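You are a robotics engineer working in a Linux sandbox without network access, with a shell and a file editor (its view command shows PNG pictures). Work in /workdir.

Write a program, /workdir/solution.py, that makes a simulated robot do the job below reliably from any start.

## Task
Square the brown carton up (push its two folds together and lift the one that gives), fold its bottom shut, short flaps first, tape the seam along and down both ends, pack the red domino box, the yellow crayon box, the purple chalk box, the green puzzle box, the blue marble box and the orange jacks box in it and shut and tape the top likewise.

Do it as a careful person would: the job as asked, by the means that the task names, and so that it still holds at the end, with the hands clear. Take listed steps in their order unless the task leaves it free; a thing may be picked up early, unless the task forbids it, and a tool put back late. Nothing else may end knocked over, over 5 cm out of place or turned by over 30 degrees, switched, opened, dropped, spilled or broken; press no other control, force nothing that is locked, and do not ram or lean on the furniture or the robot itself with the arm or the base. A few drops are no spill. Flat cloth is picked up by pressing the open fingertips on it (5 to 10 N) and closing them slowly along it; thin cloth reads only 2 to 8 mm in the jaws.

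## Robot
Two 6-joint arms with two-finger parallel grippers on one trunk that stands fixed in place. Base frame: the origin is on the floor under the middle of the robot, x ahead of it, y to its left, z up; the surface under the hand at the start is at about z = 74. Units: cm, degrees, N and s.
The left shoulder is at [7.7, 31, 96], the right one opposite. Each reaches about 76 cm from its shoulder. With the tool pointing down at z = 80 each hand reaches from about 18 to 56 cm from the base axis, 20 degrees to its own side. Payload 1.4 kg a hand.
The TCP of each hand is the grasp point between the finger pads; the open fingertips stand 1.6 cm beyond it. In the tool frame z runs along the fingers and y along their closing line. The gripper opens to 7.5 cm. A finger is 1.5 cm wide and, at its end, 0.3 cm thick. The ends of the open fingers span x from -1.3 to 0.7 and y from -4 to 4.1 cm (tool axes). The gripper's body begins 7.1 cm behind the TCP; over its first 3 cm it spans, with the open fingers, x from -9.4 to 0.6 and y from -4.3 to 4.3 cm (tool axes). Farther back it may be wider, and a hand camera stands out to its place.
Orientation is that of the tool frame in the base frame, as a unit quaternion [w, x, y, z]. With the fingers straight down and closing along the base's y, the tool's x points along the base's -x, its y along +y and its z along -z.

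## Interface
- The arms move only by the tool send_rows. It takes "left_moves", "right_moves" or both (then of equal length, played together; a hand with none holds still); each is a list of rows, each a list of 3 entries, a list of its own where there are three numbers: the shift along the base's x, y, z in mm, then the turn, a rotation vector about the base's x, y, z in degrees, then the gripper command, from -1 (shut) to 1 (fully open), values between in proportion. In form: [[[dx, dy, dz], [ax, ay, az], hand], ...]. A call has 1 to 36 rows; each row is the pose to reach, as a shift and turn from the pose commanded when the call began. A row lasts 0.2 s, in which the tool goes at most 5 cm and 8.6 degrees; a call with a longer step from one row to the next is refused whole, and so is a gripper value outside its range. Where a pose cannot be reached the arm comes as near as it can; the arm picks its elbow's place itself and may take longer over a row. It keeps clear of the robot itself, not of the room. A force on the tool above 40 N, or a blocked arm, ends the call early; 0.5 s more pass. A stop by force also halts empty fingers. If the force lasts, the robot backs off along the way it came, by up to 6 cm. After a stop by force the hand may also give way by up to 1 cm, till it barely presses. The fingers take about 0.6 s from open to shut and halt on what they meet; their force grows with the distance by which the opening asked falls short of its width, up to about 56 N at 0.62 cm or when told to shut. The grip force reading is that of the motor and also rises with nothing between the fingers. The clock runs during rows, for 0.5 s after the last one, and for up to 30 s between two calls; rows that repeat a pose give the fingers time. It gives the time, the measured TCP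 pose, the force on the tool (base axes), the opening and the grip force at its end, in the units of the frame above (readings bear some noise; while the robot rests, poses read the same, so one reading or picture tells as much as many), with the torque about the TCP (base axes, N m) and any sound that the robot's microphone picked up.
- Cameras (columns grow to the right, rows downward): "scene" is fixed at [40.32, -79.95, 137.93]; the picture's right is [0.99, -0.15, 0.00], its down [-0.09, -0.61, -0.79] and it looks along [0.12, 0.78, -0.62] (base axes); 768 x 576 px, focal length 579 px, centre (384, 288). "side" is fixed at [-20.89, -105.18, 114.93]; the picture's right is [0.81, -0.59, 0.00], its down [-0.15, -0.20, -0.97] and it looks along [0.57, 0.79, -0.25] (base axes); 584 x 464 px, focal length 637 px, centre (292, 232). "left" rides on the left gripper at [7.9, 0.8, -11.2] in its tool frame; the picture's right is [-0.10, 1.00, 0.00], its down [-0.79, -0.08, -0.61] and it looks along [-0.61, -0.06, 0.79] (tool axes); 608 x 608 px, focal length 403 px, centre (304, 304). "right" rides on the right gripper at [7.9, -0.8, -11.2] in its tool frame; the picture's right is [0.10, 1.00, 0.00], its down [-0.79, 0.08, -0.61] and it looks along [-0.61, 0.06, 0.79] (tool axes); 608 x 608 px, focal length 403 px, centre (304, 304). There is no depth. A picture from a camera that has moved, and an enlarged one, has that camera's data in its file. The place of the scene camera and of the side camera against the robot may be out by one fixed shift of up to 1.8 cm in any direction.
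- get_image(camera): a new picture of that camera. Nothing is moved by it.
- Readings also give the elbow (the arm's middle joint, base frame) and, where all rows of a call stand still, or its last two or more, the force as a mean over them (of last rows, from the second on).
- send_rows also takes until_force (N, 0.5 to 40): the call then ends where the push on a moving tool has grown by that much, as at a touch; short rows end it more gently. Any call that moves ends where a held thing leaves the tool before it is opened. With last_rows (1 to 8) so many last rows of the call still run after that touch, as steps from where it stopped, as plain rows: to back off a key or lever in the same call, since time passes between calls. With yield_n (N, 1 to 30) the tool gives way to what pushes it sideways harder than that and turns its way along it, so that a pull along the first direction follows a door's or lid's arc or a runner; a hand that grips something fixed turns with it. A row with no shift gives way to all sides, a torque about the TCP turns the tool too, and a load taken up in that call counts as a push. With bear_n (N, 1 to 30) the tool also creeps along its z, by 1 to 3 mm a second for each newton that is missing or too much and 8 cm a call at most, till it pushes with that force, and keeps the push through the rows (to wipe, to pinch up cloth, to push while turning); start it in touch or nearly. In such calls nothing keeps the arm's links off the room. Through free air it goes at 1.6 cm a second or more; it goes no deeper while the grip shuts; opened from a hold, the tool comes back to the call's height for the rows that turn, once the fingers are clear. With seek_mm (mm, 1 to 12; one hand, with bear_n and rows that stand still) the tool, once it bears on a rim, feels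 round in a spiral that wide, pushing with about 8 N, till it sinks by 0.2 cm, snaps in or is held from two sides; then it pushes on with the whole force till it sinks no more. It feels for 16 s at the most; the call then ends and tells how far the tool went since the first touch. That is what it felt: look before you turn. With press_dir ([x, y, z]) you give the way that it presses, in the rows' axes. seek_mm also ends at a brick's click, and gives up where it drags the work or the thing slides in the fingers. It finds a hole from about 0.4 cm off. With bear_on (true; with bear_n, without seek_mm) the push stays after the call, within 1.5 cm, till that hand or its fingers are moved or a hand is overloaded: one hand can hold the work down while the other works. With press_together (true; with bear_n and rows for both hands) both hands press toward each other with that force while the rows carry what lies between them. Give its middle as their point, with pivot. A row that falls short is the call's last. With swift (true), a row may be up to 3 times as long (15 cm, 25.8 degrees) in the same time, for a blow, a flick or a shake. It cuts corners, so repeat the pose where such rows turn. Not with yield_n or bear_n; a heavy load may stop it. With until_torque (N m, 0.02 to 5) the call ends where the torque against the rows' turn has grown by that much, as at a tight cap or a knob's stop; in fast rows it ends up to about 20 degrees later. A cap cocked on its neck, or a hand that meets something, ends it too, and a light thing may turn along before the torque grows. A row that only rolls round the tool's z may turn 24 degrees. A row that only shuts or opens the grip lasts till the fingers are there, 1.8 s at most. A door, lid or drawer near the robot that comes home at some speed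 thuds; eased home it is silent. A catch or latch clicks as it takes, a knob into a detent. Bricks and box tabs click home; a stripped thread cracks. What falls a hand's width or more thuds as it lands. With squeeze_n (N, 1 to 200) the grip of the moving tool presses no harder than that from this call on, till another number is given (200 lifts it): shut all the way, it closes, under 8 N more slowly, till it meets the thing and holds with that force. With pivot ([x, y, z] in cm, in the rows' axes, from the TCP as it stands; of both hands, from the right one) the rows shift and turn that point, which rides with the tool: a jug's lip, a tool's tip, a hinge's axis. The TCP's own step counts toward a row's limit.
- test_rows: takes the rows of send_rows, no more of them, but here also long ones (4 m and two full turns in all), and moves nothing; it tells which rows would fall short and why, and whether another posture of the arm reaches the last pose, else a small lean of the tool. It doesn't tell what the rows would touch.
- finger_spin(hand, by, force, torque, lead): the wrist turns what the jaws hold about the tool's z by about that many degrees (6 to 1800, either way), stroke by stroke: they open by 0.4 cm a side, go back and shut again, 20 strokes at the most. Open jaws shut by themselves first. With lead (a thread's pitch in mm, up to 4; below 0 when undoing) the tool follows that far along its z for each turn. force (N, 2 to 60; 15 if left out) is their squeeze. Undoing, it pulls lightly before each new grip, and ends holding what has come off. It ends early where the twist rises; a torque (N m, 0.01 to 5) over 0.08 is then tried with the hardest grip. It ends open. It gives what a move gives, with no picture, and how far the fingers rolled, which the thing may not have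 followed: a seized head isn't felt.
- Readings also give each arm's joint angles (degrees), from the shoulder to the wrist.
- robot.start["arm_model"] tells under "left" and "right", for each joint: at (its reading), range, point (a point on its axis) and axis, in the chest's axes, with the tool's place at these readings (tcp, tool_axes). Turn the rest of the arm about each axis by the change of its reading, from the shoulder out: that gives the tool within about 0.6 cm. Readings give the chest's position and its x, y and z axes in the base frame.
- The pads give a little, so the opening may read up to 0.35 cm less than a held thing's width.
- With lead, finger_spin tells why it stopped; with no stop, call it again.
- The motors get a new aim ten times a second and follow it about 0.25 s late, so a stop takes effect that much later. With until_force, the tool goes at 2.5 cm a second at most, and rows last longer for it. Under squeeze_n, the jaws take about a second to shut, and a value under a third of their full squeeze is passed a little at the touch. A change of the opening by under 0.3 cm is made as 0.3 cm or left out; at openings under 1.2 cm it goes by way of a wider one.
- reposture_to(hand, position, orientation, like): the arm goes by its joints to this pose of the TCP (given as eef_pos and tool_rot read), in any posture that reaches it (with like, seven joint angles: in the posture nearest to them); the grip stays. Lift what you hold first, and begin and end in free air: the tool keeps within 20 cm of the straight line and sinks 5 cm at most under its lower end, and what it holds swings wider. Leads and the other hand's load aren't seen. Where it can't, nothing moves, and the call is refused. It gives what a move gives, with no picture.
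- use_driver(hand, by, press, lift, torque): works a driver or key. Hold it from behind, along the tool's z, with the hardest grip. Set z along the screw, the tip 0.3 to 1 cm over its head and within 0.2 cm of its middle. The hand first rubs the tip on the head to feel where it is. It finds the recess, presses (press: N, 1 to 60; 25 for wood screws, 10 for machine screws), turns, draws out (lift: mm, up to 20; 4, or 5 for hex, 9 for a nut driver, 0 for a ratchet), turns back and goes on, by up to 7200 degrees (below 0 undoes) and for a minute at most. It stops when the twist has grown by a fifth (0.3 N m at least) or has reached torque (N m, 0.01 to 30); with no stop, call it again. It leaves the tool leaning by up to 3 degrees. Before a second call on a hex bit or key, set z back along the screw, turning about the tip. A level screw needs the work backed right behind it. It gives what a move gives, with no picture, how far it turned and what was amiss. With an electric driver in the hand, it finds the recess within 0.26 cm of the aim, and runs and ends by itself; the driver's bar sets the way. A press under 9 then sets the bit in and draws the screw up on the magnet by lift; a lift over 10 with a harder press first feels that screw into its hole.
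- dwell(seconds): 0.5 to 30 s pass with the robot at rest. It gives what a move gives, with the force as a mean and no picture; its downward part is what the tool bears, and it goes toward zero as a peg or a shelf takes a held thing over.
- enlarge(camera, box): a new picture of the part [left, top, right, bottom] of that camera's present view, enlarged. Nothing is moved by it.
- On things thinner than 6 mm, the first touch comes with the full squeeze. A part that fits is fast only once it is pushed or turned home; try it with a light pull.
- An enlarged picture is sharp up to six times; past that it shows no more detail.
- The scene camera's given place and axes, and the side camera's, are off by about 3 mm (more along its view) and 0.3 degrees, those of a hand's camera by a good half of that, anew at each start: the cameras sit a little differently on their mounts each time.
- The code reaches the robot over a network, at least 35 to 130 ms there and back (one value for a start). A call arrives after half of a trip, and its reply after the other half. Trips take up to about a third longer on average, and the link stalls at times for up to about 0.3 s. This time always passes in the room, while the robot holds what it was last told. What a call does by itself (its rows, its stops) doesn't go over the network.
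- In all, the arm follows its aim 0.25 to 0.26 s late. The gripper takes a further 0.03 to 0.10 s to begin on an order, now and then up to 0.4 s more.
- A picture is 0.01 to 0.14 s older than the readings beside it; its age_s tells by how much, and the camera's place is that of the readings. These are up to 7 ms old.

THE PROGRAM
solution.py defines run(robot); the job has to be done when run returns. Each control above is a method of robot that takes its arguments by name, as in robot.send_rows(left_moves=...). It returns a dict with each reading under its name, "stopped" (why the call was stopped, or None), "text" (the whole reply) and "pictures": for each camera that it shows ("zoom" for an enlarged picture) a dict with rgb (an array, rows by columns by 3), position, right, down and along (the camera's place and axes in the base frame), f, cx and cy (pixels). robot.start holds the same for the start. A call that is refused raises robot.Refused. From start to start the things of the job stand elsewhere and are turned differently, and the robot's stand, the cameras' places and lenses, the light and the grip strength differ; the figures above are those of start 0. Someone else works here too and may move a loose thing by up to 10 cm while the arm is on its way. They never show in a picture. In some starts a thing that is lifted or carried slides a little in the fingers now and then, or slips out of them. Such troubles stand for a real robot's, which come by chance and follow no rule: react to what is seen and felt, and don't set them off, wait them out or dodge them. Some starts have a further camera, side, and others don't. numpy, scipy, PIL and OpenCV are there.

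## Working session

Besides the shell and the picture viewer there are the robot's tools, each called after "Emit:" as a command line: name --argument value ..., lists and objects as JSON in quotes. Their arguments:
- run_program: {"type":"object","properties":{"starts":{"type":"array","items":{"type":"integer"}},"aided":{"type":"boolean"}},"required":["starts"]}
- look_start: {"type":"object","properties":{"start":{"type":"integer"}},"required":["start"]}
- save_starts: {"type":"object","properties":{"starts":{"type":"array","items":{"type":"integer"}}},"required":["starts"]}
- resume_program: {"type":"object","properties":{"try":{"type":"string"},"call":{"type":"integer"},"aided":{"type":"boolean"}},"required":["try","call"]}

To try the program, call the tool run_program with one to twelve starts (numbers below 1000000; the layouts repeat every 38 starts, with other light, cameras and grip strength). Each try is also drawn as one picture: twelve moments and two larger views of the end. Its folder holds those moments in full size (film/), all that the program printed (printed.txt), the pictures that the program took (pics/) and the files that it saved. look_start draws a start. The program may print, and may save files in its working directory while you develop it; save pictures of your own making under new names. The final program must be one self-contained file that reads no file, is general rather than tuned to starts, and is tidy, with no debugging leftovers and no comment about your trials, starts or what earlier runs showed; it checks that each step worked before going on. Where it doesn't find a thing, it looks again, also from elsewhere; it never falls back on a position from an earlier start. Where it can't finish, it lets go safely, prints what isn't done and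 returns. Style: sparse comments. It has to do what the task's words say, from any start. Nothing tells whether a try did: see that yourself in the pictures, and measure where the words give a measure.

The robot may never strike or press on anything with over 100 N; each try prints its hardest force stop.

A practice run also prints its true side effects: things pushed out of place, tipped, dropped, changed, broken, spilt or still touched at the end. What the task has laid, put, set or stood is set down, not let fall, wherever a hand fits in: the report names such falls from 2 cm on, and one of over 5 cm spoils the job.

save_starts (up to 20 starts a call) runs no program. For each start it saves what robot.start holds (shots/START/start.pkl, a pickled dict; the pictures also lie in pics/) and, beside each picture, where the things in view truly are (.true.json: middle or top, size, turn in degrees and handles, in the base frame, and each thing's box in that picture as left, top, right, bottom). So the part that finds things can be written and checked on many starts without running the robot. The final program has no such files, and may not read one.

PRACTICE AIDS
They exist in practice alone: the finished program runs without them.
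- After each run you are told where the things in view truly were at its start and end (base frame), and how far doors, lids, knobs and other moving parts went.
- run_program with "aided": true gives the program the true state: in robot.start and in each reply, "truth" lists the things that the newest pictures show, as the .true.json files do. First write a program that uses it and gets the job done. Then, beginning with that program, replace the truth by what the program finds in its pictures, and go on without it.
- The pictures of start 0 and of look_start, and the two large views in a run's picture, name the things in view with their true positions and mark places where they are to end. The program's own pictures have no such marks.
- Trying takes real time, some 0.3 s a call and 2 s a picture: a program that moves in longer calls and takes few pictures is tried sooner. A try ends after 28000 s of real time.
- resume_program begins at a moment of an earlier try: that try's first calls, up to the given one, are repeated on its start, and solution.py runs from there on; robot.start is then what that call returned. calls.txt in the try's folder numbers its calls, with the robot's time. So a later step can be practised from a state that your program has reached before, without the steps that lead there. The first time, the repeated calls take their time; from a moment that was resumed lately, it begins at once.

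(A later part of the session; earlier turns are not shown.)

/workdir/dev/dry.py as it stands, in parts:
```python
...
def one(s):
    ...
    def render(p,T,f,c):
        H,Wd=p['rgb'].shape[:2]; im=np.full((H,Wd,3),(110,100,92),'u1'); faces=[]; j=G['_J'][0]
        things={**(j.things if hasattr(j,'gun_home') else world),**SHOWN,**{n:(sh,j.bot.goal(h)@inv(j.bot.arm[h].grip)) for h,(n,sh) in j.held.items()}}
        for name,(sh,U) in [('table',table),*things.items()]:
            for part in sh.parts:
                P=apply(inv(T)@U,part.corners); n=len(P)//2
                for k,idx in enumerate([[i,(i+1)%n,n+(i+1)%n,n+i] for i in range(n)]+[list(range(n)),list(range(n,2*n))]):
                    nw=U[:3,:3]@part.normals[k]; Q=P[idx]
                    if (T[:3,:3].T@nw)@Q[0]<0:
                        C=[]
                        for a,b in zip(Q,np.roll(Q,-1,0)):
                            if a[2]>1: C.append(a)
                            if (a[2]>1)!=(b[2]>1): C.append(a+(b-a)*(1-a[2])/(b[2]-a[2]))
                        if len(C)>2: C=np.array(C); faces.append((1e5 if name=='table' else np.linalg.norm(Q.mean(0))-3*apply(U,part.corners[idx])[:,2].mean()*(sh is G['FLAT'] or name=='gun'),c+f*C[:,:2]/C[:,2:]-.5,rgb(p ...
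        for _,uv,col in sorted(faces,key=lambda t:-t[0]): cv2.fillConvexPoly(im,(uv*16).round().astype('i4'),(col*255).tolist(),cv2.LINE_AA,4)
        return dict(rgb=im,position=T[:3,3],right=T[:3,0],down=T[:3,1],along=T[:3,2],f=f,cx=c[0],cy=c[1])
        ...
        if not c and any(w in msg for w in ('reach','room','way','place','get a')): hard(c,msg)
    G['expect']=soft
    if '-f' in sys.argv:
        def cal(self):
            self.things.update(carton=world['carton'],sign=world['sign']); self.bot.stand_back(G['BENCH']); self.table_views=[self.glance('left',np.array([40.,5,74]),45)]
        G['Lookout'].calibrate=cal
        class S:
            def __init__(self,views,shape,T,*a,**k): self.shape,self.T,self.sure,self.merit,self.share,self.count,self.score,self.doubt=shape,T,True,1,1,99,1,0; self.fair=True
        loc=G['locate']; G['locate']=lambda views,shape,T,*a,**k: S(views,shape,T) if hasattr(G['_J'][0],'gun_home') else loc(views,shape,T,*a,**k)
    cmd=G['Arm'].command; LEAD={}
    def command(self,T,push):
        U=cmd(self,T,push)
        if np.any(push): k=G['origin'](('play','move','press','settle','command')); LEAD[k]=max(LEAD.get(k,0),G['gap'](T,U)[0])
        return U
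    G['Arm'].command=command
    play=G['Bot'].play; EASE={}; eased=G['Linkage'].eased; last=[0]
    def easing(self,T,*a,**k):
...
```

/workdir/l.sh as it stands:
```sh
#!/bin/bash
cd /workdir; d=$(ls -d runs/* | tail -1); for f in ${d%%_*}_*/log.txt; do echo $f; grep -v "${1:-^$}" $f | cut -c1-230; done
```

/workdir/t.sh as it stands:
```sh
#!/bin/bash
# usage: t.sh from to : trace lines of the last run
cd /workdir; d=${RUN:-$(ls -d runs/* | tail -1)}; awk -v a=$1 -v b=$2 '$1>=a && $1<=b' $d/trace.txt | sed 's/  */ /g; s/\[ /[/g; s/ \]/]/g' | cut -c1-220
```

```bash
cd /workdir && sed -i "s/hasattr(j,'gun_home')/j.gun_home is not None/; s/hasattr(G\['_J'\]\[0\],'gun_home')/G['_J'][0].gun_home is not None/" dev/dry.py && cat src2/g_hand.py src2/h_gun.py | head -c 29000
```

```text
# ---------------------------------------------------------------- handling

POSTURES = np.array([aim(leaning(rot(Z, way) @ X, lean), rot(Z, spin) @ X) for lean in (0, 15, 30, 45, 60)
                     for way in range(0, 360 if lean else 1, 30) for spin in range(5, 365, 30)])
TOY_SQUEEZE, TOY_WEIGHT, GUN_WEIGHT = 18, 1.2, 4.5


def both(function, *args, **options):
    return {h: function(h, *args, **options) for h in HANDS}


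def each(value):
    return {h: value for h in HANDS}


def backed(T, by=1.0):
    """The pose from which a grip is approached."""
    return shifted(T, by * (4.5 * Z - 3.5 * T[:3, 2]))


def toy_grip(size, flip, lean, along, depth):
    """The tool's pose in a toy's frame; the fingers lean away from the camera's side, and reach depth below its top."""
    R = rot(Z, flip) @ aim(leaning(X, lean), -X)
    corner = vec(0.7 if lean > 0 else -1.3, 0, 1.6)
    p = reaching((along, 0, 0), R, vec(-0.3, 0, 1.2))[:3, 3] * (1, 1, 0)
    return pose(p + Z * (max(size[2] - depth, 0.4) - (R @ corner)[2]), R)


class Handler(Lookout):
    """Takes things, puts them down and slides the carton."""

    def clearance(self, pts, but=()):
        """How far the points keep from the things."""
        near = [(s, T) for name, (s, T) in self.things.items()
                if name not in but and np.linalg.norm(pts - T[:3, 3], axis=1).min() < (12 if name in TOYS else 40)]
        return min([s.clearance(apply(inv(T), pts)).min() for s, T in near], default=9.0)

    def ease(self, hand, T, opening, but=()):
        """How well the hand can come to this grip: at least 0 if it can, and 1 with room to spare."""
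        arm, stations = self.bot.arm[hand], [T, backed(T, 0.4), backed(T)]
        reach = arm.margin(T, stations[2]) - 2
        if reach < 0:
            return reach - 9
        pts = np.vstack([apply(U, outline(opening)) for U in stations[:2]])
        body = pts[np.tile(outline(opening)[:, 2] < -3, 2)]
        return min(1.0, reach / 8, self.clearance(pts, but) - 0.25, body[:, 2].min() - TABLE - 1.5)

    def take(self, hand, name, plan, squeeze, width, weight):
        """Grips a thing and lifts it a little. plan() gives the grip in its frame, the opening, and the grip's skew."""
        bot, arm = self.bot, self.bot.arm[hand]
        for _ in range(5):
            grip, opening, skew = plan()
            shape, T = self.things[name]
            bot.jaws(**{hand: opening}, rows=2)
            bot.make_way(hand, T @ skew @ grip)
            bot.travel(hand, backed(T @ skew @ grip))
            bot.settle(hand, tries=1)
            seen = locate([bot.view(hand)], shape, T, 1.5, 10)
            if not seen.sure:
                self.find(name)
                continue
            self.things[name] = shape, seen.T
            if gap(seen.T, T)[0] > 1.2 or gap(seen.T, T)[1] > 8:
                continue
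            goal = seen.T @ skew @ grip
            bot.move(**{hand: backed(goal, 0.5)})
            bot.settle(hand, within=0.15)
            bot.move(**{hand: goal}, step=1.0)
            bot.settle(hand, within=0.3, tries=2 * int(bot.miss(hand)[2] < 1.0))
            if np.linalg.norm(bot.miss(hand)) < 0.9:
                bot.jaws(**{hand: 0}, squeeze=squeeze, rows=7)
                if abs(bot.width(hand) - width + 0.1) < 0.5:
                    slid_by = inv(skew) @ inv(seen.T) @ bot.read(hand)
                    arm.carry(shape, shifted(grip, (slid_by[:3, 3] - grip[:3, 3]) * (1, 0, 1)), weight)
                    self.held[hand] = name, *self.things.pop(name), opening
                    bot.move(**{hand: shifted(goal, 3.5 * Z)}, step=1.2)
                    return
                bot.jaws(**{hand: opening})
            bot.move(**{hand: backed(goal)})
            self.find(name)
        raise Failure(f"the {name} cannot be gripped")

    def release(self, hand, T, opening):
        """Lowers what the hand holds till it rests at T, and opens."""
        bot, arm = self.bot, self.bot.arm[hand]
        goal = T @ arm.grip
        bot.move(**{hand: shifted(goal, 1.5 * Z)}, step=1.5)
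        bot.settle(hand, tries=2)
        bot.move(**{hand: goal}, step=0.5)
        arm.weight = 0.0
        bot.press(**{hand: -1.0 * Z}, rows=3)
        bot.press(**{hand: 0 * Z}, rows=1)
        bot.jaws(**{hand: opening}, rows=4)
        name, shape, _, _ = self.held.pop(hand)
        self.things[name] = shape, T
        arm.carry()

    def put(self, hand, T, opening):
        bot, arm = self.bot, self.bot.arm[hand]
        goal = T @ arm.grip
        bot.make_way(hand, goal)
        bot.travel(hand, shifted(goal, 4.5 * Z), step=2.5)
        self.release(hand, T, opening)
        bot.move(**{hand: backed(goal)}, step=1.5)

    def find(self, name):
        if name == "gun":
            self.search(name, [GUN], HANDS[::-1])
            return
        (a, b, c), before = TOYS[name], self.where(name)
        shapes = [toy(name, size) for size in ((a, b, c), (a, c, b), (b, c, a))]
        self.search(name, shapes, HANDS if before[1, 3] > 0 else HANDS[::-1])
        shape, T = self.things[name]
        self.things[name] = shape, slid(T, (0, 0, 180 * (T[:3, 0] @ before[:3, 0] < 0)))

    def find_fallen(self, name):
        self.find(name)

    def let_go(self):
        """Eases off, sets down what the hands hold, and looks for what has slipped out of them."""
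        bot, fallen = self.bot, []
        for hand, arm in bot.arm.items():
            if hand in self.held:
                bot.jaws(**{hand: 0})
                if bot.width(hand) < 1.0:
                    name, shape, _, _ = self.held.pop(hand)
                    T = bot.read(hand) @ inv(arm.grip)
                    self.things[name] = shape, placed(T[0, 3], T[1, 3], yaw_of(T))
                    fallen.append(name)
            if hand not in self.held:
                arm.carry()
                bot.jaws(**{hand: max(bot.width(hand), 3.0 * (bot.width(hand) > 0.1))})
            arm.goal, arm.trim = bot.read(hand), np.zeros(6)
            bot.press(**{hand: 0 * Z})
        for hand, arm in bot.arm.items():
            if bot.room(hand, arm.ik(arm.goal)[0]) < 2:
                bot.move(**{hand: backed(arm.goal, 0.7)}, step=1.2)
        for name in fallen:
            self.find_fallen(name)
        for hand, (_, _, T, opening) in list(self.held.items()):
            self.put(hand, T, opening)

    def toy_grips(self, hand, name):
        """Ways to grip the toy, the best first: their merit, the grip, the opening and the skew."""
        (shape, T), found = self.things[name], []
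        size, arm = shape.size, self.bot.arm[hand]
        for twist, tilt in ((0, 0), (12, 0), (-12, 0), (0, 9), (0, -9), (12, 9), (-12, 9), (12, -9), (-12, -9)):
            skew = pose(Z * 3 * sind(abs(tilt)), rot(Z, twist) @ rot(X, tilt))
            for flip, lean, along, depth in product((0, 180), (-15, 0, 15, 30, 42, 52), (0, -1, 1), (2.6, 1.6)):
                grip = toy_grip(size, flip, lean, along * (size[0] / 2 - 2.2), depth)
                if arm.margin(T @ skew @ grip) < 2:
                    continue
                for spare in (2.2, 1.3)[:1 + (twist == 0)]:
                    opening = min(7.5, size[1] + spare + abs(twist) / 20)
                    ease = self.ease(hand, T @ skew @ grip, opening, [name])
                    cost = abs(twist) / 30 + abs(tilt) / 20 + abs(lean) / 150 + 0.2 * abs(along) - 0.15 * (depth + spare)
                    if ease > -0.4:
                        found.append((min(ease, 0.7) * (1 if ease > 0 else 5) - cost, grip, opening, skew))
            if len(found) > 30 and max(f[0] for f in found) > 1:
                break
        return sorted(found, key=lambda f: -f[0])

    def poking(self, hand, points, but):
        """The hand's poses, all turned alike, with a shut fingertip on each of the points; or None."""
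        arm = self.bot.arm[hand]
        away = unit((np.mean(points, 0) - arm.base) * (1, 1, 0))
        for least, lean, spin in product((5, 0.5), (20, 32, 42, 50, 56, 62), (0, 80, -80)):
            R = aim(leaning(away, lean), rot(Z, spin) @ -away)
            poses = [reaching(p, R, vec(0.7 * cosd(spin), 0, 1.6)) for p in points]
            body = np.vstack([apply(T, outline(0.0)[outline(0.0)[:, 2] < -3]) for T in poses])
            if arm.margin(*poses, shifted(poses[0], 2.5 * Z)) > least:
                if body[:, 2].min() > TABLE + 2 and self.clearance(body, but) > 0.8:
                    return poses
        return None

    def drag(self, paths, force):
        """Presses the fingertips down on something, and draws it along by their friction."""
        bot = self.bot
        bot.move(**{h: shifted(path[0], 1.3 * Z) for h, path in paths.items()})
        bot.settle(*paths, tries=1)
        bot.move(**{h: path[0] for h, path in paths.items()}, push={h: -force * Z for h in paths}, rows=4)
        bot.move(**{h: path[1:] + path[-1:] for h, path in paths.items()}, step=0.9)
        lags = {h: -bot.miss(h) * (1, 1, 0) for h in paths}
        bot.move(**{h: shifted(path[-1], lags[h]) for h, path in paths.items()}, rows=3)
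        bot.move(**{h: path[-1] for h, path in paths.items()}, rows=2)
        bot.move(**{h: shifted(path[-1], 4.5 * Z) for h, path in paths.items()}, push={h: 0 * Z for h in paths}, rows=5)

    def draw_near(self, name):
        """Drags a toy closer that lies beyond a grip, or over onto its face if it stands on a narrow side."""
        bot, (shape, T) = self.bot, self.things[name]
        hand = min(HANDS, key=lambda h: np.linalg.norm(bot.arm[h].base - T[:3, 3]))
        home = unit((bot.arm[hand].base - T[:3, 3]) * (1, 1, 0))
        ways = [far * rot(Z, a) @ home for far in (9, 6) for a in (0, 25, -25, 50, -50)]
        if shape.size != TOYS[name]:
            ways = [side * (shape.size[2] + 1) * T[:3, 1] for side in (1, -1)]
        way = max(ways, key=lambda d: min(2.0, *(self.clearance(self.corners(name) + t * d, [name]) for t in (0.5, 1))))
        top = T[:3, 3] + shape.size[2] * Z + 0.5 * home
        path = self.poking(hand, [top, top + way], [name])
        expect(path, f"the {name} box is out of reach")
        bot.jaws(**{hand: 0}, rows=2)
        bot.make_way(hand, path[0])
        bot.travel(hand, shifted(path[0], 4 * Z + 3 * home))
        self.drag({hand: path}, 4)
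        self.things[name] = shape, shifted(T, way)
        self.find(name)

    def free_places(self, name, xs, ys, yaws, zones=()):
        """Poses on the table for a thing, each with its distance from the others and from the zones."""
        shape, places = self.things[name][0], []
        rim = shape.rows[::2, 0]
        for x, y, yaw in product(xs, ys, yaws):
            T = placed(x, y, yaw)
            pts = apply(T, rim)
            if self.table.inset(pts) > 1.0 and all(zone.outside(pts).min() > 0.7 for zone in zones):
                places.append((self.clearance(pts, [name]), T))
        return places

    def move_toy(self, name, places):
        """Brings a toy to the first of these places that a hand can serve."""
        for _ in range(4):
            options = sorted(((g[0] + 0.2 * (h == "left"), h, *g[1:]) for h in HANDS for g in self.toy_grips(h, name)),
                             key=lambda o: -o[0])[:40]
            choice = next(((o, T) for least in (0.7, 0) for first in (options[:8], options[8:]) for T in places()
                           for o in first if self.ease(o[1], T @ o[2], o[3], [name]) >= least), None)
            if choice is None:
                self.draw_near(name)
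                continue
            (_, hand, grip, opening, skew), target = choice
            planned = self.things[name]

            def plan():
                off = gap(self.where(name), planned[1])
                if self.things[name][0] is not planned[0] or off[0] > 1.2 or off[1] > 8:
                    raise Moved(f"the {name} box has moved")
                return grip, opening, skew

            self.take(hand, name, plan, TOY_SQUEEZE, planned[0].size[1], TOY_WEIGHT)
            return self.put(hand, target, opening)
        raise Failure(f"the {name} box cannot be moved")

    def approach(self, **poses):
        """Brings the hands near the carton, and makes sure that it is still where it was."""
        self.bot.make_way(*next(iter(poses.items())))
        for hand, T in poses.items():
            self.bot.travel(hand, T)
        shape, T = self.things["carton"]
        views = [self.bot.view("scene", T[:3, 3] + shape.middle * Z, 28)] + [self.bot.view(h) for h in poses]
        near, far = locate(views, shape, T, 1, 4), locate(views, shape, T, 10, 12)
        if far.fair and far.merit > near.merit - 0.05:
            if gap(T, far.T)[0] > 1.6 or gap(T, far.T)[1] > 5:
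                self.things["carton"] = shape, far.T
                raise Moved("the carton has moved")

    def lay_out(self, place):
        """Drags the flat carton to a place, with its length across the robot."""
        for _ in range(8):
            T = self.where("carton")
            turn = wrap(-90 - yaw_of(T))
            if np.linalg.norm(T[:2, 3] - place) < 2 and abs(turn) < 5:
                return
            frames = [blend(T, placed(*place, yaw_of(T) + np.clip(turn, -65, 65)), t) for t in np.linspace(0, 1, 7)]
            for bearing in (125, 100, 145):
                way = frames[3][:3, :3].T @ rot(Z, bearing) @ X
                paths = {h: self.poking(h, [apply(F, r * way + 0.9 * Z) for F in frames], ["carton"])
                         for h, r in (("left", 10), ("right", -8.5))}
                if all(paths.values()):
                    break
            expect(all(paths.values()), "the hands cannot reach the carton")
            self.bot.jaws(left=0, right=0, rows=2)
            self.approach(**{h: shifted(path[0], 4.5 * Z) for h, path in paths.items()})
            self.drag(paths, 3.5)
            self.things["carton"] = FLAT, frames[-1]
            self.see_carton(reach=3, turn=12, free=HANDS)
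        raise Failure("the carton does not slide")

    def fingering(self, hand, frames, normal, half, height):
        """The hand's poses, one for each frame of the carton, with a fingertip on the middle of this face."""
        arm, top = self.bot.arm[hand], self.things["carton"][0].corners[:, 2].max()
        pts = outline(0.0) - FINGERTIP
        far = np.linalg.norm(pts, axis=1)
        middle = blend(frames[0], frames[-1], 0.5)
        choices = []
        for follow in (1.0, 0.5, 0.0)[:1 + 2 * (gap(frames[0], frames[-1])[1] > 10)]:
            poses, scores = [], []
            for T in frames:
                R = rot(Z, (1 - follow) * wrap(yaw_of(middle) - yaw_of(T))) @ POSTURES
                p = pts @ R.transpose(0, 2, 1)
                z = p[..., 2] + height
                out = -np.where((far < 2.5) & (z < top), p @ normal, 9).min(1)
                room = np.minimum(np.maximum(p @ normal + out[:, None], z - top), z)
                scores.append((room / np.minimum(far, 9).clip(1))[:, far > 2.5].min(1))
                poses.append((R, np.outer(half + out, normal) + height * Z))
            for i, score in enumerate(np.min(scores, 0)):
                if score > 0.08:
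                    choices.append((min(score, 0.4), [T @ reaching(p[i], R[i]) for T, (R, p) in zip(frames, poses)]))
        best = (-np.inf, None)
        for score, path in sorted(choices, key=lambda c: -c[0]):
            if 50 * score + 15 < best[0]:
                break
            above = shifted(path[0], 5 * Z + 2.5 * frames[0][:3, :3] @ normal)
            merit = 50 * score + min(15, arm.margin(path[0], path[-1])) - 3 * abs(path[0][2, 2] + 0.8)
            if merit > best[0] and arm.margin(above, *path) > 2:
                qs = [arm.ik(T)[0] for T in path]
                room = min(self.clearance(apply(T, outline(0.0)), ["carton"]) for T in path)
                if np.abs(np.diff(qs, axis=0)).max() < 60 and min(map(arm.from_trunk, qs)) > 0:
                    best = max(best, (merit + 10 * min(0, room - 1), path), key=lambda b: b[0])
        return best[1]

    def clamp(self, normal, goal):
        """One stroke: presses the fingertips on two opposite faces and takes the carton to the goal."""
        bot, (shape, T) = self.bot, self.things["carton"]
        half = (vec(LONG, WIDE, 0) + BOARD) @ np.abs(normal)
        count = 1 + int(np.ceil(max(gap(T, goal)[1] / 23, gap(T, goal)[0] / 12, 1)))
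        frames = [blend(T, goal, t) for t in np.linspace(0, 1, count)]
        normals = {"left": normal, "right": -normal}
        paths = {h: self.fingering(h, frames, n, half, shape.middle - 0.7) for h, n in normals.items()}
        if not all(paths.values()):
            return False

        def outward(hand, i):
            return frames[i][:3, :3] @ normals[hand]

        def hands(i, out, up=0.0):
            return {h: shifted(paths[h][i], out * outward(h, i) + up * Z) for h in HANDS}

        def squeeze(i):
            return {h: -6 * outward(h, i) for h in HANDS}

        bot.jaws(left=0, right=0, rows=2)
        self.approach(**hands(0, 2.5, 5))
        bot.move(**hands(0, 1.5), step=1.5)
        bot.settle(*HANDS)
        bot.move(**hands(0, 0), push=squeeze(0), rows=6)
        out = np.mean([bot.miss(h) @ outward(h, 0) for h in HANDS])
        for i in range(1, count if abs(out) < 1.3 else 0):
            bot.move(**hands(i, out), push=squeeze(i), step=1.0, turn=4)
        i = -1 if abs(out) < 1.3 else 0
        if i:
            bot.move(**{h: shifted(U, -bot.miss(h) * (1, 1, 0)) for h, U in hands(i, out).items()}, rows=3)
        bot.move(**hands(i, out + 0.5), push=each(0 * Z), rows=4)
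        bot.move(**{h: [hands(i, 2.5)[h], hands(i, 3.5, 5)[h]] for h in HANDS}, step=1.5)
        self.things["carton"] = shape, frames[i]
        self.see_carton(reach=3, turn=12, free=HANDS)
        return True

    def slide(self, place, half_turn=False, within=(1.5, 4.0)):
        """Slides the carton to a place, with its length across the robot."""
        shape, T = self.things["carton"]
        turn = (120 - yaw_of(T)) % 360 - 30 if half_turn else wrap(-90 - yaw_of(T), 180)
        for count in range(10):
            T = self.where("carton")
            slack = 1 + 0.4 * np.clip(count - 3 * half_turn, 0, 3)
            if np.linalg.norm(T[:2, 3] - place) < slack * within[0] and abs(turn) < slack * within[1]:
                self.things["carton"] = shape, T if T[1, 0] < 0 else slid(T, (0, 0, 180))
                return
            strokes = []
            for normal, most in product((X, -X, Y, -Y)[:4 if shape.roll % 180 else 2], (46, 32, 18)):
                bearing = wrap(yaw_of(T) + atand(normal[1], normal[0]) - 90)
                step = np.clip(bearing + turn, -most, most) - bearing
                if abs(bearing) < 62 and (abs(turn - step) < max(abs(turn) - 8, 0.1) or abs(turn) < within[1]):
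                    strokes.append((abs(turn - step) + abs(bearing) / 10, normal, step))
            strokes.sort(key=lambda s: s[0])
            goals = [(n, placed(*(T[:2, 3] + t * (place - T[:2, 3])), yaw_of(T) + step))
                     for t in (1, 0.5) for _, n, step in strokes]
            expect(any(self.clamp(*g) for g in goals), "the hands cannot reach round the carton")
            turn -= wrap(yaw_of(self.where("carton")) - yaw_of(T))
        raise Failure("the carton does not slide")


# ---------------------------------------------------------------- the tape gun

TAPING_GRIP = pose(HANDLE, aim(leaning(X, 15), X))
CARRYING_GRIPS = [reaching((along, HANDLE[1], 0.7), aim(leaning(way * X, lean), -X), vec(0.7 * (way > 0) - 1.3 * (way < 0), 0, 1.6))
                  for lean, way in ((15, 1), (28, 1), (40, 1), (50, 1), (0, 1), (15, -1)) for along in (-9.5, -11.5, -14)]


class Gunner(Handler):
    """Moves the tape gun, and lays tape with it."""

    def carrying_grip(self, *poses):
        for least in (0.5, 0):
            for grip in CARRYING_GRIPS:
                clear = GUN.parts[0].outside(apply(grip, outline(2.2))).min() > 0.3
                if clear and all(self.ease("right", T @ grip, 5.5, ["gun"]) >= least for T in poses):
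                    return grip
        return None

    def move_gun(self, T):
        def plan():
            grip = self.carrying_grip(self.where("gun"), T)
            expect(grip is not None, "the tape gun is out of reach")
            return grip, 5.5, np.eye(4)

        self.take("right", "gun", plan, 200, 2.2, GUN_WEIGHT)
        self.put("right", T, 5.5)
        self.see_gun()

    def see_gun(self):
        seen = locate([self.bot.view("right")], GUN, self.where("gun"), 3, 15)
        if seen.sure:
            self.things["gun"] = GUN, seen.T
        else:
            self.find("gun")

    def gun_ready(self, T, least=0.0):
        return (self.ease("right", T @ TAPING_GRIP, 5.5, ["gun"]) >= least
                and all(zone.outside(apply(T, GUN.corners)).min() > 0 for zone in self.zones))

    def stage_gun(self):
        """Lays the gun out of the way, turned so that the wrist can take it for taping."""
        for _ in range(3):
            now = self.where("gun")
            if self.gun_ready(now):
                return
            places = self.free_places("gun", np.arange(32, 66, 3), np.arange(-76, -44, 3), (10, 22, 35, -110, -125), self.zones)
            places.sort(key=lambda p: gap(p[1], now)[0] + gap(p[1], now)[1] / 8 - 3 * min(p[0], 4))
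            T = next((T for least in (0.9, 0.3) for room, T in places
                      if room > 1.5 and self.gun_ready(T, least) and self.carrying_grip(now, T) is not None), None)
            expect(T is not None, "there is no place within reach for the tape gun")
            self.move_gun(T)
        raise Failure("the tape gun cannot be laid ready")

    def return_gun(self):
        for _ in range(3):
            if self.gun_home is None:
                return
            off = gap(*(T @ pose((-4, -1, 0)) for T in (self.where("gun"), self.gun_home)))
            if off[0] < 2 and off[1] < 10:
                return
            self.move_gun(self.gun_home)
        raise Failure("the tape gun is not back in its place")

    def pick_gun(self):
        def plan():
            if not self.gun_ready(self.where("gun")):
                raise Moved("the tape gun has moved")
            return TAPING_GRIP, 5.5, np.eye(4)

        self.take("right", "gun", plan, 200, 2.2, GUN_WEIGHT)
        self.sit_gun(self.bot.arm["right"].grip)

    def rest_gun(self):
        self.put("right", *self.held["right"][2:])
        self.see_gun()

    def sit_gun(self, grip):
        self.bot.arm["right"].carry(GUN, grip, GUN_WEIGHT, apply(inv(grip), ROLLER))

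    def see_gun_held(self):
        """Sees how the gun, held upright, sits between the pads."""
        bot, arm = self.bot, self.bot.arm["right"]
        views = [bot.view("right")]
        tool = bot.read("right")
        guess = tool @ inv(arm.grip)
        views.append(bot.view("scene", guess[:3, 3], 20))

        def slip(T, x):
            return nudged(tool, x) @ inv(tool) @ T

        def fit(x, z, turn):
            start = slip(guess, vec(x, 0, z, 0, turn, 0))
            return Sighting(views, GUN, start, (1.2, 0.8, 0.5, 0.3, 0.2), slip, (0.5, 0.15, 0.5, 1.5, 5, 1.5))

        seen = max((fit(*x) for x in product((0, -1.2, 1.2), (0, -0.8, 0.8), (0, -7, 7, -16, 16))),
                   key=lambda s: s.share + min(s.count, 80) / 200 - 0.01 * gap(s.T, guess)[1])
        expect(seen.share > 0.5 and seen.count > 25, "the tape gun is not to be seen in the hand")
        self.sit_gun(inv(seen.T) @ tool)

    def strip(self, B, force, midway):
        """Rolls tape up the right end wall and along the seam to past its middle. B lies amid the upper hinges."""
        bot, arm, u = self.bot, self.bot.arm["right"], B[:3, 0]
        wall, top, aside = LONG + BOARD + 0.9, 1.3, 0.0

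        def roller_at(x, z, tilt):
            down, axle = leaning(-u, tilt), np.cross(u, Z)
            R = np.column_stack([down, np.cross(axle, down), axle])
            return reaching(apply(B, (x, aside, z)), R, ROLLER) @ arm.grip

        def go(x, z, tilt=12, push=(0, 0), step=0.6, rows=2, steer=0.6):
            nonlocal aside
            pushes = {"right": push[0] * u + push[1] * Z, "left": bot.arm["left"].push[2] * Z - 0.6 * push[0] * u}
            bot.move(right=roller_at(x, z, tilt), push=pushes, step=step, turn=4, rows=rows)
            at = apply(inv(B), bot.tip("right"))
            aside = np.clip(aside - steer * at[1], -2, 2)
            return at

        def up_the_wall():
            go(wall + 2.5, -6.2, step=1.5, steer=0)
            bot.settle("right")
            bot.heard = ""
            at = go(wall, -6.2, push=(-1, 0))
            for z, share in ((-6.4, 0.6), (-6.4, 1), (-4.4, 1), (-2.5, 1), (-0.8, 1)):
                at = go(np.clip(at[0], wall - 2, wall + 2), z, push=(-share * force, share))
            expect(abs(at[0] - wall) < 2, "the roller is not on the carton's wall")
            return at[0]

        bot.travel("right", roller_at(wall + 6, -5, 12), step=2.5)
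        self.see_gun_held()
        for shift in (0, 1.5, -3):
            B, aside = B @ pose(shift * Y), 0.0
            edge = up_the_wall()
            if "rip" in bot.heard:
                go(edge - 0.1, top - 0.9, push=(-3.5, 0))
                go(edge - 0.2, top + 1.1, push=(-0.5, 0))
                go(edge - 2.1, top + 0.9)
                at = go(edge - 2.1, top, push=(-1, -force - 1), rows=5)
                for x, tilt in ((8.5, 15), (6.5, 15), (4.5, 15), (2, 22), (0, 25), (-2, 25)):
                    expect(at[2] > -1.5, "the roller is not on the carton")
                    if x == 2:
                        midway()
                    at = go(x, np.clip(at[2], top - 1, top + 1), tilt, push=(-1.5, -force - 2))
                go(at[0], at[2], 30, steer=0, rows=4)
                go(at[0], at[2] + 4, 35, steer=0, step=1)
                go(8, 10, 30, step=2, steer=0)
                break
            go(edge, -1, steer=0)
            go(edge + 2.5, -1, steer=0, step=1)
        go(19, 7, 20, step=2, steer=0)
        self.see_gun_held()

    def tape_seen(self, B, views):
        """How far tape runs from the top's right edge: down the end wall, and along the seam."""
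        runs = []
        for way, normal, length in ((-Z, X, 7), (-X, Z, 21.5)):
            steps = np.arange(0.8, length, 0.5)
            line = apply(B, (LONG + BOARD) * X + steps[:, None, None] * way + np.outer((-4.5, -1.1, 1.1, 4.5), Y))
            taped = np.zeros(len(steps), bool)
            for view in views:
                if unit(apply(inv(B), view.T[:3, 3]) - LONG * X) @ normal > 0.15:
                    pixels = view.project(line)
                    tint = np.log(view.sample(view.rgb, pixels) + 0.01) @ (1, 0, -1)
                    card = np.where(view.sample(view.free, pixels[:, ::3]) > 0.99, tint[:, ::3], 9).min(1)
                    middle = np.where(view.sample(view.free, pixels[:, 1:3]) > 0.99, tint[:, 1:3], 0).max(1)
                    taped |= (middle > card + 0.2) & (card > 0.1)
            bare = ~(taped[:-1] | taped[1:])
            runs.append(steps[np.append(bare, True).argmax()])
        return runs
```

Emit:
resume_program --try "076_start0" --call 985 --aided true

```text
start 0: the program ran to its end; ended at 2105 s after 349 calls; force stops 0; side effects: post carton back top is still touched; picture: runs/078_start0/film.png
truly, at the start (base frame, cm): brown carton middle [49.4, -17.4, 74.2], turned -98.0 degrees; red domino box middle [37.5, 9.6, 75.7], turned -49.0 degrees; brown carton inside top [45.4, -16.8, 81.8], turned -98.0 degrees; yellow crayon box middle [51.6, 4.5, 75.1], turned -126.0 degrees; purple chalk box middle [56.7, 30.0, 75.3], turned 27.0 degrees; green puzzle box middle [37.5, 21.0, 75.8], turned -34.0 degrees; blue marble box middle [53.7, 18.2, 75.8], turned -5.0 degrees; orange jacks box middle [64.0, 5.9, 75.5], turned -16.0 degrees; brown carton left bottom flap middle [41.9, -12.7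, 74.8], turned to 0.0 degrees (shut 90.0, open 0.0); brown carton front bottom flap middle [41.1, -16.2, 74.2], turned to 0.0 degrees (shut 90.0, open 0.0); brown carton left wall middle [49.9, -13.9, 74.8], turned to 2.0 degrees (shut 90.0, open 0.0); brown carton back bottom flap middle [38.9, -31.0, 75.1], turned to 0.0 degrees (shut 90.0, open 0.0); brown carton right bottom flap middle [38.8, -34.5, 74.4], turned to -0.0 degrees (shut 90.0, open 0.0); brown carton back wall middle [47.2, -32.2, 75.1], turned to 178.0 degrees (shut 90.0, open 0.0); brown carton left top flap middle [57.8, -15.0, 74.8], turned to 0.0 degrees (shut 90.0, open 0.0); pink gift tray middle [50.0, 62.8, 76.5], turned -90.0 degrees
truly, at the end (base frame, cm): brown carton middle [45.4, -4.4, 78.7], turned -73.0 degrees; orange jacks box middle [64.7, 5.4, 75.5], turned -16.0 degrees; brown carton back top flap middle [34.5, -8.4, 83.3], turned to 90.2 degrees (shut 90.0, open 0.0); brown carton left top flap middle [36.1, 0.2, 82.9], turned to 89.9 degrees (shut 90.0, open 0.0); brown carton right wall middle [41.4, -17.6, 78.7], turned to 87.4 degrees (shut 90.0, open 0.0); brown carton front top flap middle [41.7, -5.5, 83.3], turned to 90.0 degrees (shut 90.0, open 0.0); brown carton back wall middle [30.9, -9.5, 78.7], turned to 92.6 degrees (shut 90.0, open 0.0); brown carton right top flap middle [40.1, -14.0, 82.9], turned to 89.9 degrees (shut 90.0, open 0.0); brown carton back bottom flap middle [34.5, -8.4, 74.2], turned to 90.0 degrees (shut 90.0, open 0.0); brown carton left wall middle [34.8, 3.8, 78.7], turned to 87.4 degrees (shut 90.0, open 0.0); brown carton front bottom flap middle [41.7, -5.5, 74.2], turned to 90.0 degrees (shut 90.0, open 0.0); red tape gun middle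 [47.2, -57.2, 76.9], turned 39.0 degrees; leaflet middle [85.0, -21.1, 87.3], turned -89.0 degrees
truly, parts that move: brown carton left bottom flap turns from 90 (shut) to 0 (open) degrees: 0 at the start, 0 to 89.7 on the way, 89.7 at the end; brown carton front bottom flap turns from 90 (shut) to 0 (open) degrees: 0 at the start, 0 to 90 on the way, 90 at the end; brown carton left wall turns from 90 (shut) to 0 (open) degrees: 2 at the start, 2 to 87.7 on the way, 87.4 at the end; brown carton back bottom flap turns from 90 (shut) to 0 (open) degrees: 0 at the start, 0 to 90 on the way, 90 at the end; brown carton right bottom flap turns from 90 (shut) to 0 (open) degrees: -0 at the start, -0 to 89.7 on the way, 89.7 at the end; brown carton back wall turns from 90 (shut) to 0 (open) degrees: 178 at the start, 92.2 to 178 on the way, 92.6 at the end; brown carton left top flap turns from 90 (shut) to 0 (open) degrees: 0 at the start, -1.5 to 116.5 on the way, 89.9 at the end; brown carton right top flap turns from 90 (shut) to 0 (open) degrees: 1.5 at the start, 1.4 to 128.1 on the way, 89.9 at the end
```

```bash
cd /workdir && ./l.sh; cat runs/078_start0/printed.txt | tail -5
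```

```text
runs/078_start0/log.txt
  see fold_and_tape:2070>fold_short_flaps:1910 (42.6,-12.7,-94)->(42.3,-12.8,-96) r90 w90 n715 sh0.55 sc0.40 v3 | [34.7, -12.5, 78.7] yaw 84.0 tilt 90 wall 87.4 fbf=90 ftf=4 rbf=90
  TRUE spread [34.7, -12.5, 78.7] yaw 84.0 tilt 90 wall 87.4 bbf=90 btf=-3 fbf=90
   l [ 35.8 -10.6  88.5] e[-0.   0.  -0.4] w0.0 | r [ 49.6 -14.7  89.4] e[0.8 0.3 0.5] w0.0
  TRUE spread [34.7, -12.5, 78.7] yaw 84.0 tilt 90 wall 87.4 bbf=90 btf=-5 fbf=90
   l [ 35.6 -10.6  88.6] e[ 0.3 -0.  -0.3] w0.0 | r [ 49.8 -14.7  89.4] e[0.5 0.3 0.5] w0.0
  TRUE spread [34.8, -12.7, 78.7] yaw 85.0 tilt 90 wall 87.4 bbf=90 btf=-8 fbf=90 ftf=-5
   l [ 35.1 -10.7  88.6] e[ 0.4 -0.2 -0.2] w0.0 | r [ 50.4 -14.6  89.4] e[0.5 0.5 0.6] w0.0
  TRUE spread [34.9, -12.8, 78.7] yaw 86.0 tilt 90 wall 87.4 bbf=90 btf=-10 fbf=90 ftf=-10
   l [ 34.5 -10.7  88.5] e[ 0.3 -0.3 -0.1] w0.0 | r [ 50.9 -14.5  89.4] e[0.4 0.6 0.7] w0.0
  see fold_short_flaps:1907>spread_long_flaps:1902 (42.3,-12.8,-96)->(42.5,-12.7,-94) r90 w90 n326 sh0.83 sc0.65 v1 | [34.9, -12.8, 78.7] yaw 86.0 tilt 90 wall 87.4 fbf=90 lbf=90
  see fold_and_tape:2070>fold_short_flaps:1909 (42.5,-12.7,-94)->(42.6,-12.7,-95) r90 w90 n496 sh0.53 sc0.35 v3 | [34.9, -12.8, 78.7] yaw 86.0 tilt 90 wall 87.4 fbf=90 ltf=60 rbf=90 rtf=68
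  see fold_and_tape:2071>fold_far_flap:1995 (42.6,-12.7,-95)->(42.0,-13.1,-98) r90 w90 n354 sh0.61 sc0.42 v2 | [34.1, -12.5, 78.7] yaw 82.0 tilt 90 wall 87.4 btf=90 fbf=90 ltf=90 rbf=90 rtf=90
  see fold_and_tape:2072>fold_near_flap:2022 (42.0,-13.1,-98)->(41.7,-13.1,-98) r90 w90 n280 sh0.84 sc0.62 v1 | [34.1, -12.5, 78.7] yaw 82.0 tilt 90 wall 87.4 bbf=90 btf=90 fbf=90 ftf=89 ltf=90 rbf=90 rtf=90
  held [ 0.9  0.  -2.   3.9  0.6 -1. ] mid [ 41.3 -39.4  92.8] tilt 93 ([41.4, -39.5, 92.4], 95)
  held [-0.1  0.   0.2  2.  -0.4  0.1] mid [ 37.4 -40.8 102. ] tilt 91 ([37.7, -40.9, 101.7], 92)
  see fold_and_tape:2073>tape_half:2052 (41.7,-13.1,-98)->(41.7,-12.9,-98) r90 w90 n419 sh0.66 sc0.45 v2 | [34.1, -12.5, 78.7] yaw 82.0 tilt 90 wall 87.4 bbf=90 btf=90 fbf=90 ftf=90 ltf=90 rbf=90 rtf=90
  tape [6.8 4.8] rips 4 True
  held [-0.4  0.   0.1 -0.4 -0.2 -2.1] mid [ 38.5 -38.8  91.4] tilt 91 ([38.4, -38.8, 91.0], 92)
  held [ 0.   0.  -0.   0.4 -0.  -0.2] mid [ 37.3 -41.2 101.9] tilt 90 ([37.1, -41.0, 101.5], 91)
  see fold_and_tape:2073>tape_half:2052 (41.7,-12.9,-98)->(41.7,-12.9,-98) r90 w90 n432 sh0.62 sc0.42 v2 | [34.1, -12.5, 78.7] yaw 82.0 tilt 90 wall 87.5 bbf=90 btf=90 fbf=90 ftf=90 ltf=90 rbf=90 rtf=90
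  tape [ 6.8 16.3] rips 9 True
  see tape_half:2055>let_up:2061 (41.7,-12.9,-98)->(41.7,-13.0,-98) r90 w90 n798 sh0.59 sc0.37 v3 | [34.1, -12.5, 78.7] yaw 82.0 tilt 90 wall 87.5 btf=90 fbf=90 ftf=90 ltf=90 rbf=90 rtf=90
CHECKPOINT half2 call 1242 t 1956.8 real 471
  !! STOP slide:1489>clamp:1465 row 3 (row 3: the arm would meet the robot's body; short by 0.9 cm and 1.0 degrees)
  !! FAIL slide:1489>clamp:1465 row 3 (row 3: the arm would meet the robot's body; short by 0.9 cm and 1.0 degrees)
  see persist:2188>recover:2180 (41.7,-13.0,-98)->(44.4,-12.4,-52) r90 w90 n743 sh0.61 sc0.45 v3 | [38.5, -17.6, 78.7] yaw 128.0 tilt 90 wall 87.5 btf=90 fbf=90 ftf=90 ltf=90 rbf=90 rtf=90
  !! STOP slide:1489>clamp:1460 stopped in row 4 (left hand): the arm was blocked (hand on something outside); the commanded pose is now the measured one
  !! FAIL slide:1489>clamp:1460 stopped in row 4 (left hand): the arm was blocked (hand on something outside); the commanded pose is
  see persist:2188>recover:2180 (44.4,-12.4,-52)->(43.4,-17.8,-53) r90 w90 n715 sh0.40 sc0.03 v3 | [49.1, -19.7, 78.7] yaw -144.0 tilt 90 wall 87.4 bbf=90 btf=90 fbf=90 ftf=90 ltf=90 rbf=90 rtf=90
  !! STOP slide:1489>clamp:1464 row 1 (row 1: the arm would meet the robot's body; short by 1.3 cm and 2.0 degrees)
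  !! FAIL slide:1489>clamp:1464 row 1 (row 1: the arm would meet the robot's body; short by 1.3 cm and 2.0 degrees)
  !! STOP recover:2167>let_go:1261 row 3 (row 3: the arm would meet the robot's body; short by 1.5 cm and 0.0 degrees)
  !! FAIL recover:2167>let_go:1261 row 3 (row 3: the arm would meet the robot's body; short by 1.5 cm and 0.0 degrees)
ABORT Failure("row 3 (row 3: the arm would meet the robot's body; short by 1.5 cm and 0.0 degrees)") [('main', 2390), ('persist', 2188), ('recover', 2167), ('let_go', 1261), ('move', 731), ('_played', 2313), ('play', 716)]
  TRUE abort [45.4, -4.4, 78.7] yaw -73.0 tilt 90 wall 87.4 bbf=90 btf=90 fbf=90 ftf=90 ltf=90 rbf=90 rtf=90
```

View /workdir/runs/078_start0/film.png

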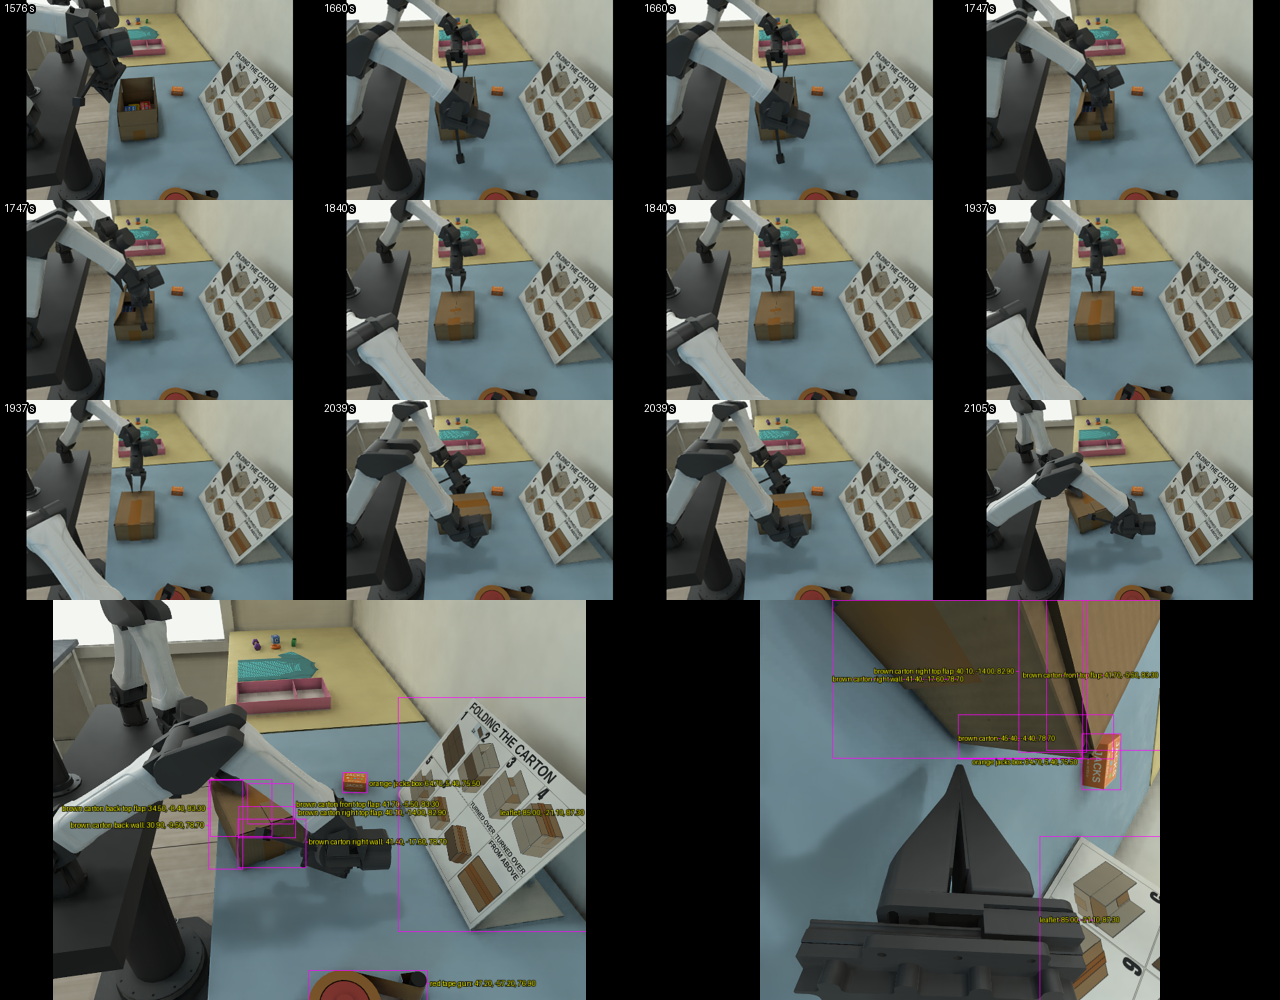

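```bash
cd /workdir && ls runs/078_start0/*.png | tail -42 | sed 's/.*\///' | tr '\n' ' '; ./t.sh 1243 1300
```

```text
s194_see_carton_scene.png s195_see_carton_left.png s196_see_carton_right.png s197_see_carton_scene.png s198_see_carton_left.png s199_see_carton_scene.png s200_take_right.png s201_see_gun_held_right.png s202_see_gun_held_scene.png s203_see_gun_held_right.png s204_see_gun_held_scene.png s205_see_gun_right.png s206_tape_half_right.png s207_see_carton_scene.png s208_take_right.png s209_see_gun_held_right.png s210_see_gun_held_scene.png s211_see_gun_held_right.png s212_see_gun_held_scene.png s213_see_gun_right.png s214_tape_half_right.png s215_see_carton_scene.png s216_see_carton_scene.png s217_see_carton_left.png s218_see_carton_right.png s219_approach_scene.png s220_approach_left.png s221_approach_right.png s222_see_carton_scene.png s223_see_carton_left.png s224_see_carton_right.png s225_see_carton_scene.png s226_approach_scene.png s227_approach_left.png s228_approach_right.png s229_see_carton_scene.png s230_see_carton_left.png s231_see_carton_right.png s232_approach_scene.png s233_approach_left.png s234_approach_right.png s235_abort_snap.png 1243 clamp:1453>jaws:764 l [31.4 -0.4 96.9] e[0.1 -0.1 -1.1] r1 w0.0 r [26.8 -19.4 97.9] e[-0.1 0.2 -0.1] r1 w0.0
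1244 approach:1369>travel:817 l [43.9 1. 82.4] e[0.2 0. -0.6] r1 w0.0
1245 approach:1369>travel:817 r [40. -27.2 82.5] e[0.3 -0.1 -0.6] r2 w0.0
1251 slide:1489>clamp:1455 l [44.4 -0.1 78.1] e[0.9 -0.1 0.1] r2 w0.0 r [40. -26. 77.5] e[0.2 0.1 -0.5] r1 w0.0
1252 clamp:1456>settle:749 l [43.7 0. 77.3] e[0.1 -0. -0.7] r1 w0.0 r [39.8 -25.9 77.5] e[0. 0.2 -0.5] r1 w0.0
1253 clamp:1456>settle:749 l [43.7 0. 77.4] e[0.2 -0. -0.7] r0 w0.0 r [39.3 -25.9 77.6] e[-0.5 0.1 -0.5] r1 w0.0
1254 clamp:1456>settle:749 l [43.8 0. 77.4] e[0.2 -0. -0.7] r0 w0.0 r [39.6 -26. 77.7] e[-0.3 0.1 -0.4] r1 w0.0
1255 slide:1489>clamp:1457 l [43. -1.9 77.6] e[-0.4 -0.4 -0.5] r1 w0.0 p[-1. -6. -0.] r [39.8 -24.3 77.9] e[-0.2 0.3 -0.2] r1 w0.0 p[1. 6. -0.]
1256 slide:1489>clamp:1460 l [40.5 -1.7 77.4] e[0.3 0.2 -0.7] r1 w0.0 p[1. -6. -0.] r [43.9 -24.1 78.7] e[-0.2 0.2 0.6] r2 w0.0 p[-1. 6. -0.]
1257 slide:1489>clamp:1460 l [37.9 -2.8 77.4] e[0.6 0.2 -0.6] r1 w0.0 p[3. -5. -0.] r [48.3 -23.3 78.8] e[0.3 -0.1 0.7] r3 w0.0 p[-3. 5. -0.]
1258 slide:1489>clamp:1460 l [35.2 -5. 77.4] e[0.3 0.1 -0.7] r2 w0.0 p[4. -4. -0.] r [51.8 -21.4 78.9] e[0.4 -0.3 0.8] r3 w0.0 p[-4. 4. -0.]
1259 slide:1489>clamp:1463 l [35.2 -5. 77.4] e[0.6 0.3 -0.7] r2 w0.0 p[4. -4. -0.] r [51.8 -21.3 78.6] e[0.8 -0.5 0.5] r3 w0.0 p[-4. 4. -0.]
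1260 slide:1489>clamp:1464 l [34.6 -5.2 77.7] e[0.1 -0.4 -0.3] r3 w0.0 r [52. -21.6 79.] e[0.3 -0.1 0.9] r2 w0.0
1261 slide:1489>clamp:1465 l [32.9 -3.3 77.5] e[0. 0. 0.] r0 w0.0 r [53.4 -23. 80.1] e[0. 0. 0.] r0 w0.0
1262 let_go:1256>jaws:764 l [32.9 -3.4 77.5] e[0. -0. 0.] r0 w0.0
1263 recover:2167>let_go:1258 l [33.5 -4. 78.6] e[0.6 -0.7 1.1] r2 w0.0
1264 let_go:1256>jaws:764 r [53.3 -23.1 80.3] e[-0.1 -0. 0.2] r0 w0.0
1265 recover:2167>let_go:1258 r [53.4 -23. 80.9] e[0.1 0.1 0.6] r1 w0.0
1266 recover:2167>let_go:1261 l [32.5 -3. 83.6] e[1.1 -1.2 1.8] r3 w0.0
1267 stand_back:844>travel:817 r [32.4 -22.6 101.8] e[0.3 -0.4 1.2] r1 w0.0
1269 glance:1015>travel:817 l [31.8 -0.8 100.] e[0.5 -0.4 2.] r3 w0.0
1272 glance:1015>travel:817 r [26.6 -20.2 98.7] e[-0.3 -0.6 0.7] r3 w0.0
1276 clamp:1453>jaws:764 l [31.7 -0.8 100.] e[0.4 -0.4 2.] r3 w0.0 r [26.5 -20.2 98.7] e[-0.3 -0.5 0.7] r3 w0.0
1277 approach:1369>travel:817 l [54.2 -5.4 85.9] e[1.1 0.2 2.8] r3 w0.0
1278 approach:1369>travel:817 r [35.4 -19.1 82.9] e[-0.5 -0.1 -0.2] r1 w0.0
1284 slide:1489>clamp:1455 l [53.7 -6.2 81.2] e[1.3 0. 3.1] r4 w0.0 r [37.7 -18.4 78.7] e[1.1 -0. 0.6] r2 w0.0
1285 clamp:1456>settle:749 l [52.4 -6.3 78.3] e[0.1 -0.1 0.3] r1 w0.0 r [35.8 -18.5 77.7] e[-0.9 -0.1 -0.4] r1 w0.0
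1286 clamp:1456>settle:749 l [52.3 -6.2 77.9] e[0. 0.1 -0.1] r0 w0.0 r [37.8 -18.3 78.5] e[1.1 0.1 0.5] r1 w0.0
1287 clamp:1456>settle:749 r [35.7 -18.4 77.4] e[-1. 0. -0.6] r2 w0.0
1288 slide:1489>clamp:1457 l [50.4 -7.4 76.8] e[-0.7 -0.2 -1.2] r2 w0.0 p[-5. -4. -0.] r [38.4 -17.6 78.3] e[0.5 -0.1 0.3] r1 w0.0 p[5. 4. -0.]
1289 slide:1489>clamp:1460 l [49. -5.6 76.9] e[0.6 0.2 -1.2] r1 w0.0 p[-3. -5. -0.] r [40.2 -18.7 78.3] e[0.3 0.4 0.2] r2 w0.0 p[3. 5. -0.]
1290 slide:1489>clamp:1460 l [46.4 -4.6 76.9] e[0.8 0.4 -1.2] r2 w0.0 p[-1. -6. -0.] r [42.5 -20. 78.3] e[0.5 0.3 0.2] r2 w0.0 p[1. 6. -0.]
1291 slide:1489>clamp:1460 l [44. -4.4 77.] e[1.3 0.6 -1.1] r3 w0.0 p[1. -6. -0.] r [44.8 -20.5 78.1] e[0.3 0.1 0.1] r2 w0.0 p[-1. 6. -0.]
1292 slide:1489>clamp:1460 l [41.6 -5.2 77.] e[1.7 0.8 -1.] r4 w0.0 p[3. -5. -0.] r [47.3 -20.4 77.9] e[0.4 -0.3 -0.1] r2 w0.0 p[-3. 5. -0.]
1293 slide:1489>clamp:1460 l [39.2 -6.6 76.9] e[0. 0. 0.] r0 w0.0 r [50. -19.5 77.8] e[0. 0. 0.] r0 w0.0
1294 let_go:1256>jaws:764 l [39.2 -6.6 76.9] e[-0. 0. -0.] r0 w0.0
1295 recover:2167>let_go:1258 l [39.3 -6.4 76.8] e[0.1 0.2 -0.1] r1 w0.0
1296 let_go:1256>jaws:764 r [50. -19.5 77.8] e[0. -0. -0.] r0 w0.0
1297 recover:2167>let_go:1258 r [50.6 -19.7 78.] e[0.6 -0.2 0.2] r1 w0.0
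1298 recover:2167>let_go:1261 l [39. -6.5 83.] e[1.3 -0.7 1.2] r2 w0.0
1299 recover:2167>let_go:1261 r [49.7 -20.9 82.4] e[0. 0.3 -0.3] r1 w0.0
1300 stand_back:844>travel:817 l [30.6 15.9 101.] e[-0.2 0.1 0.6] r1 w0.0
```

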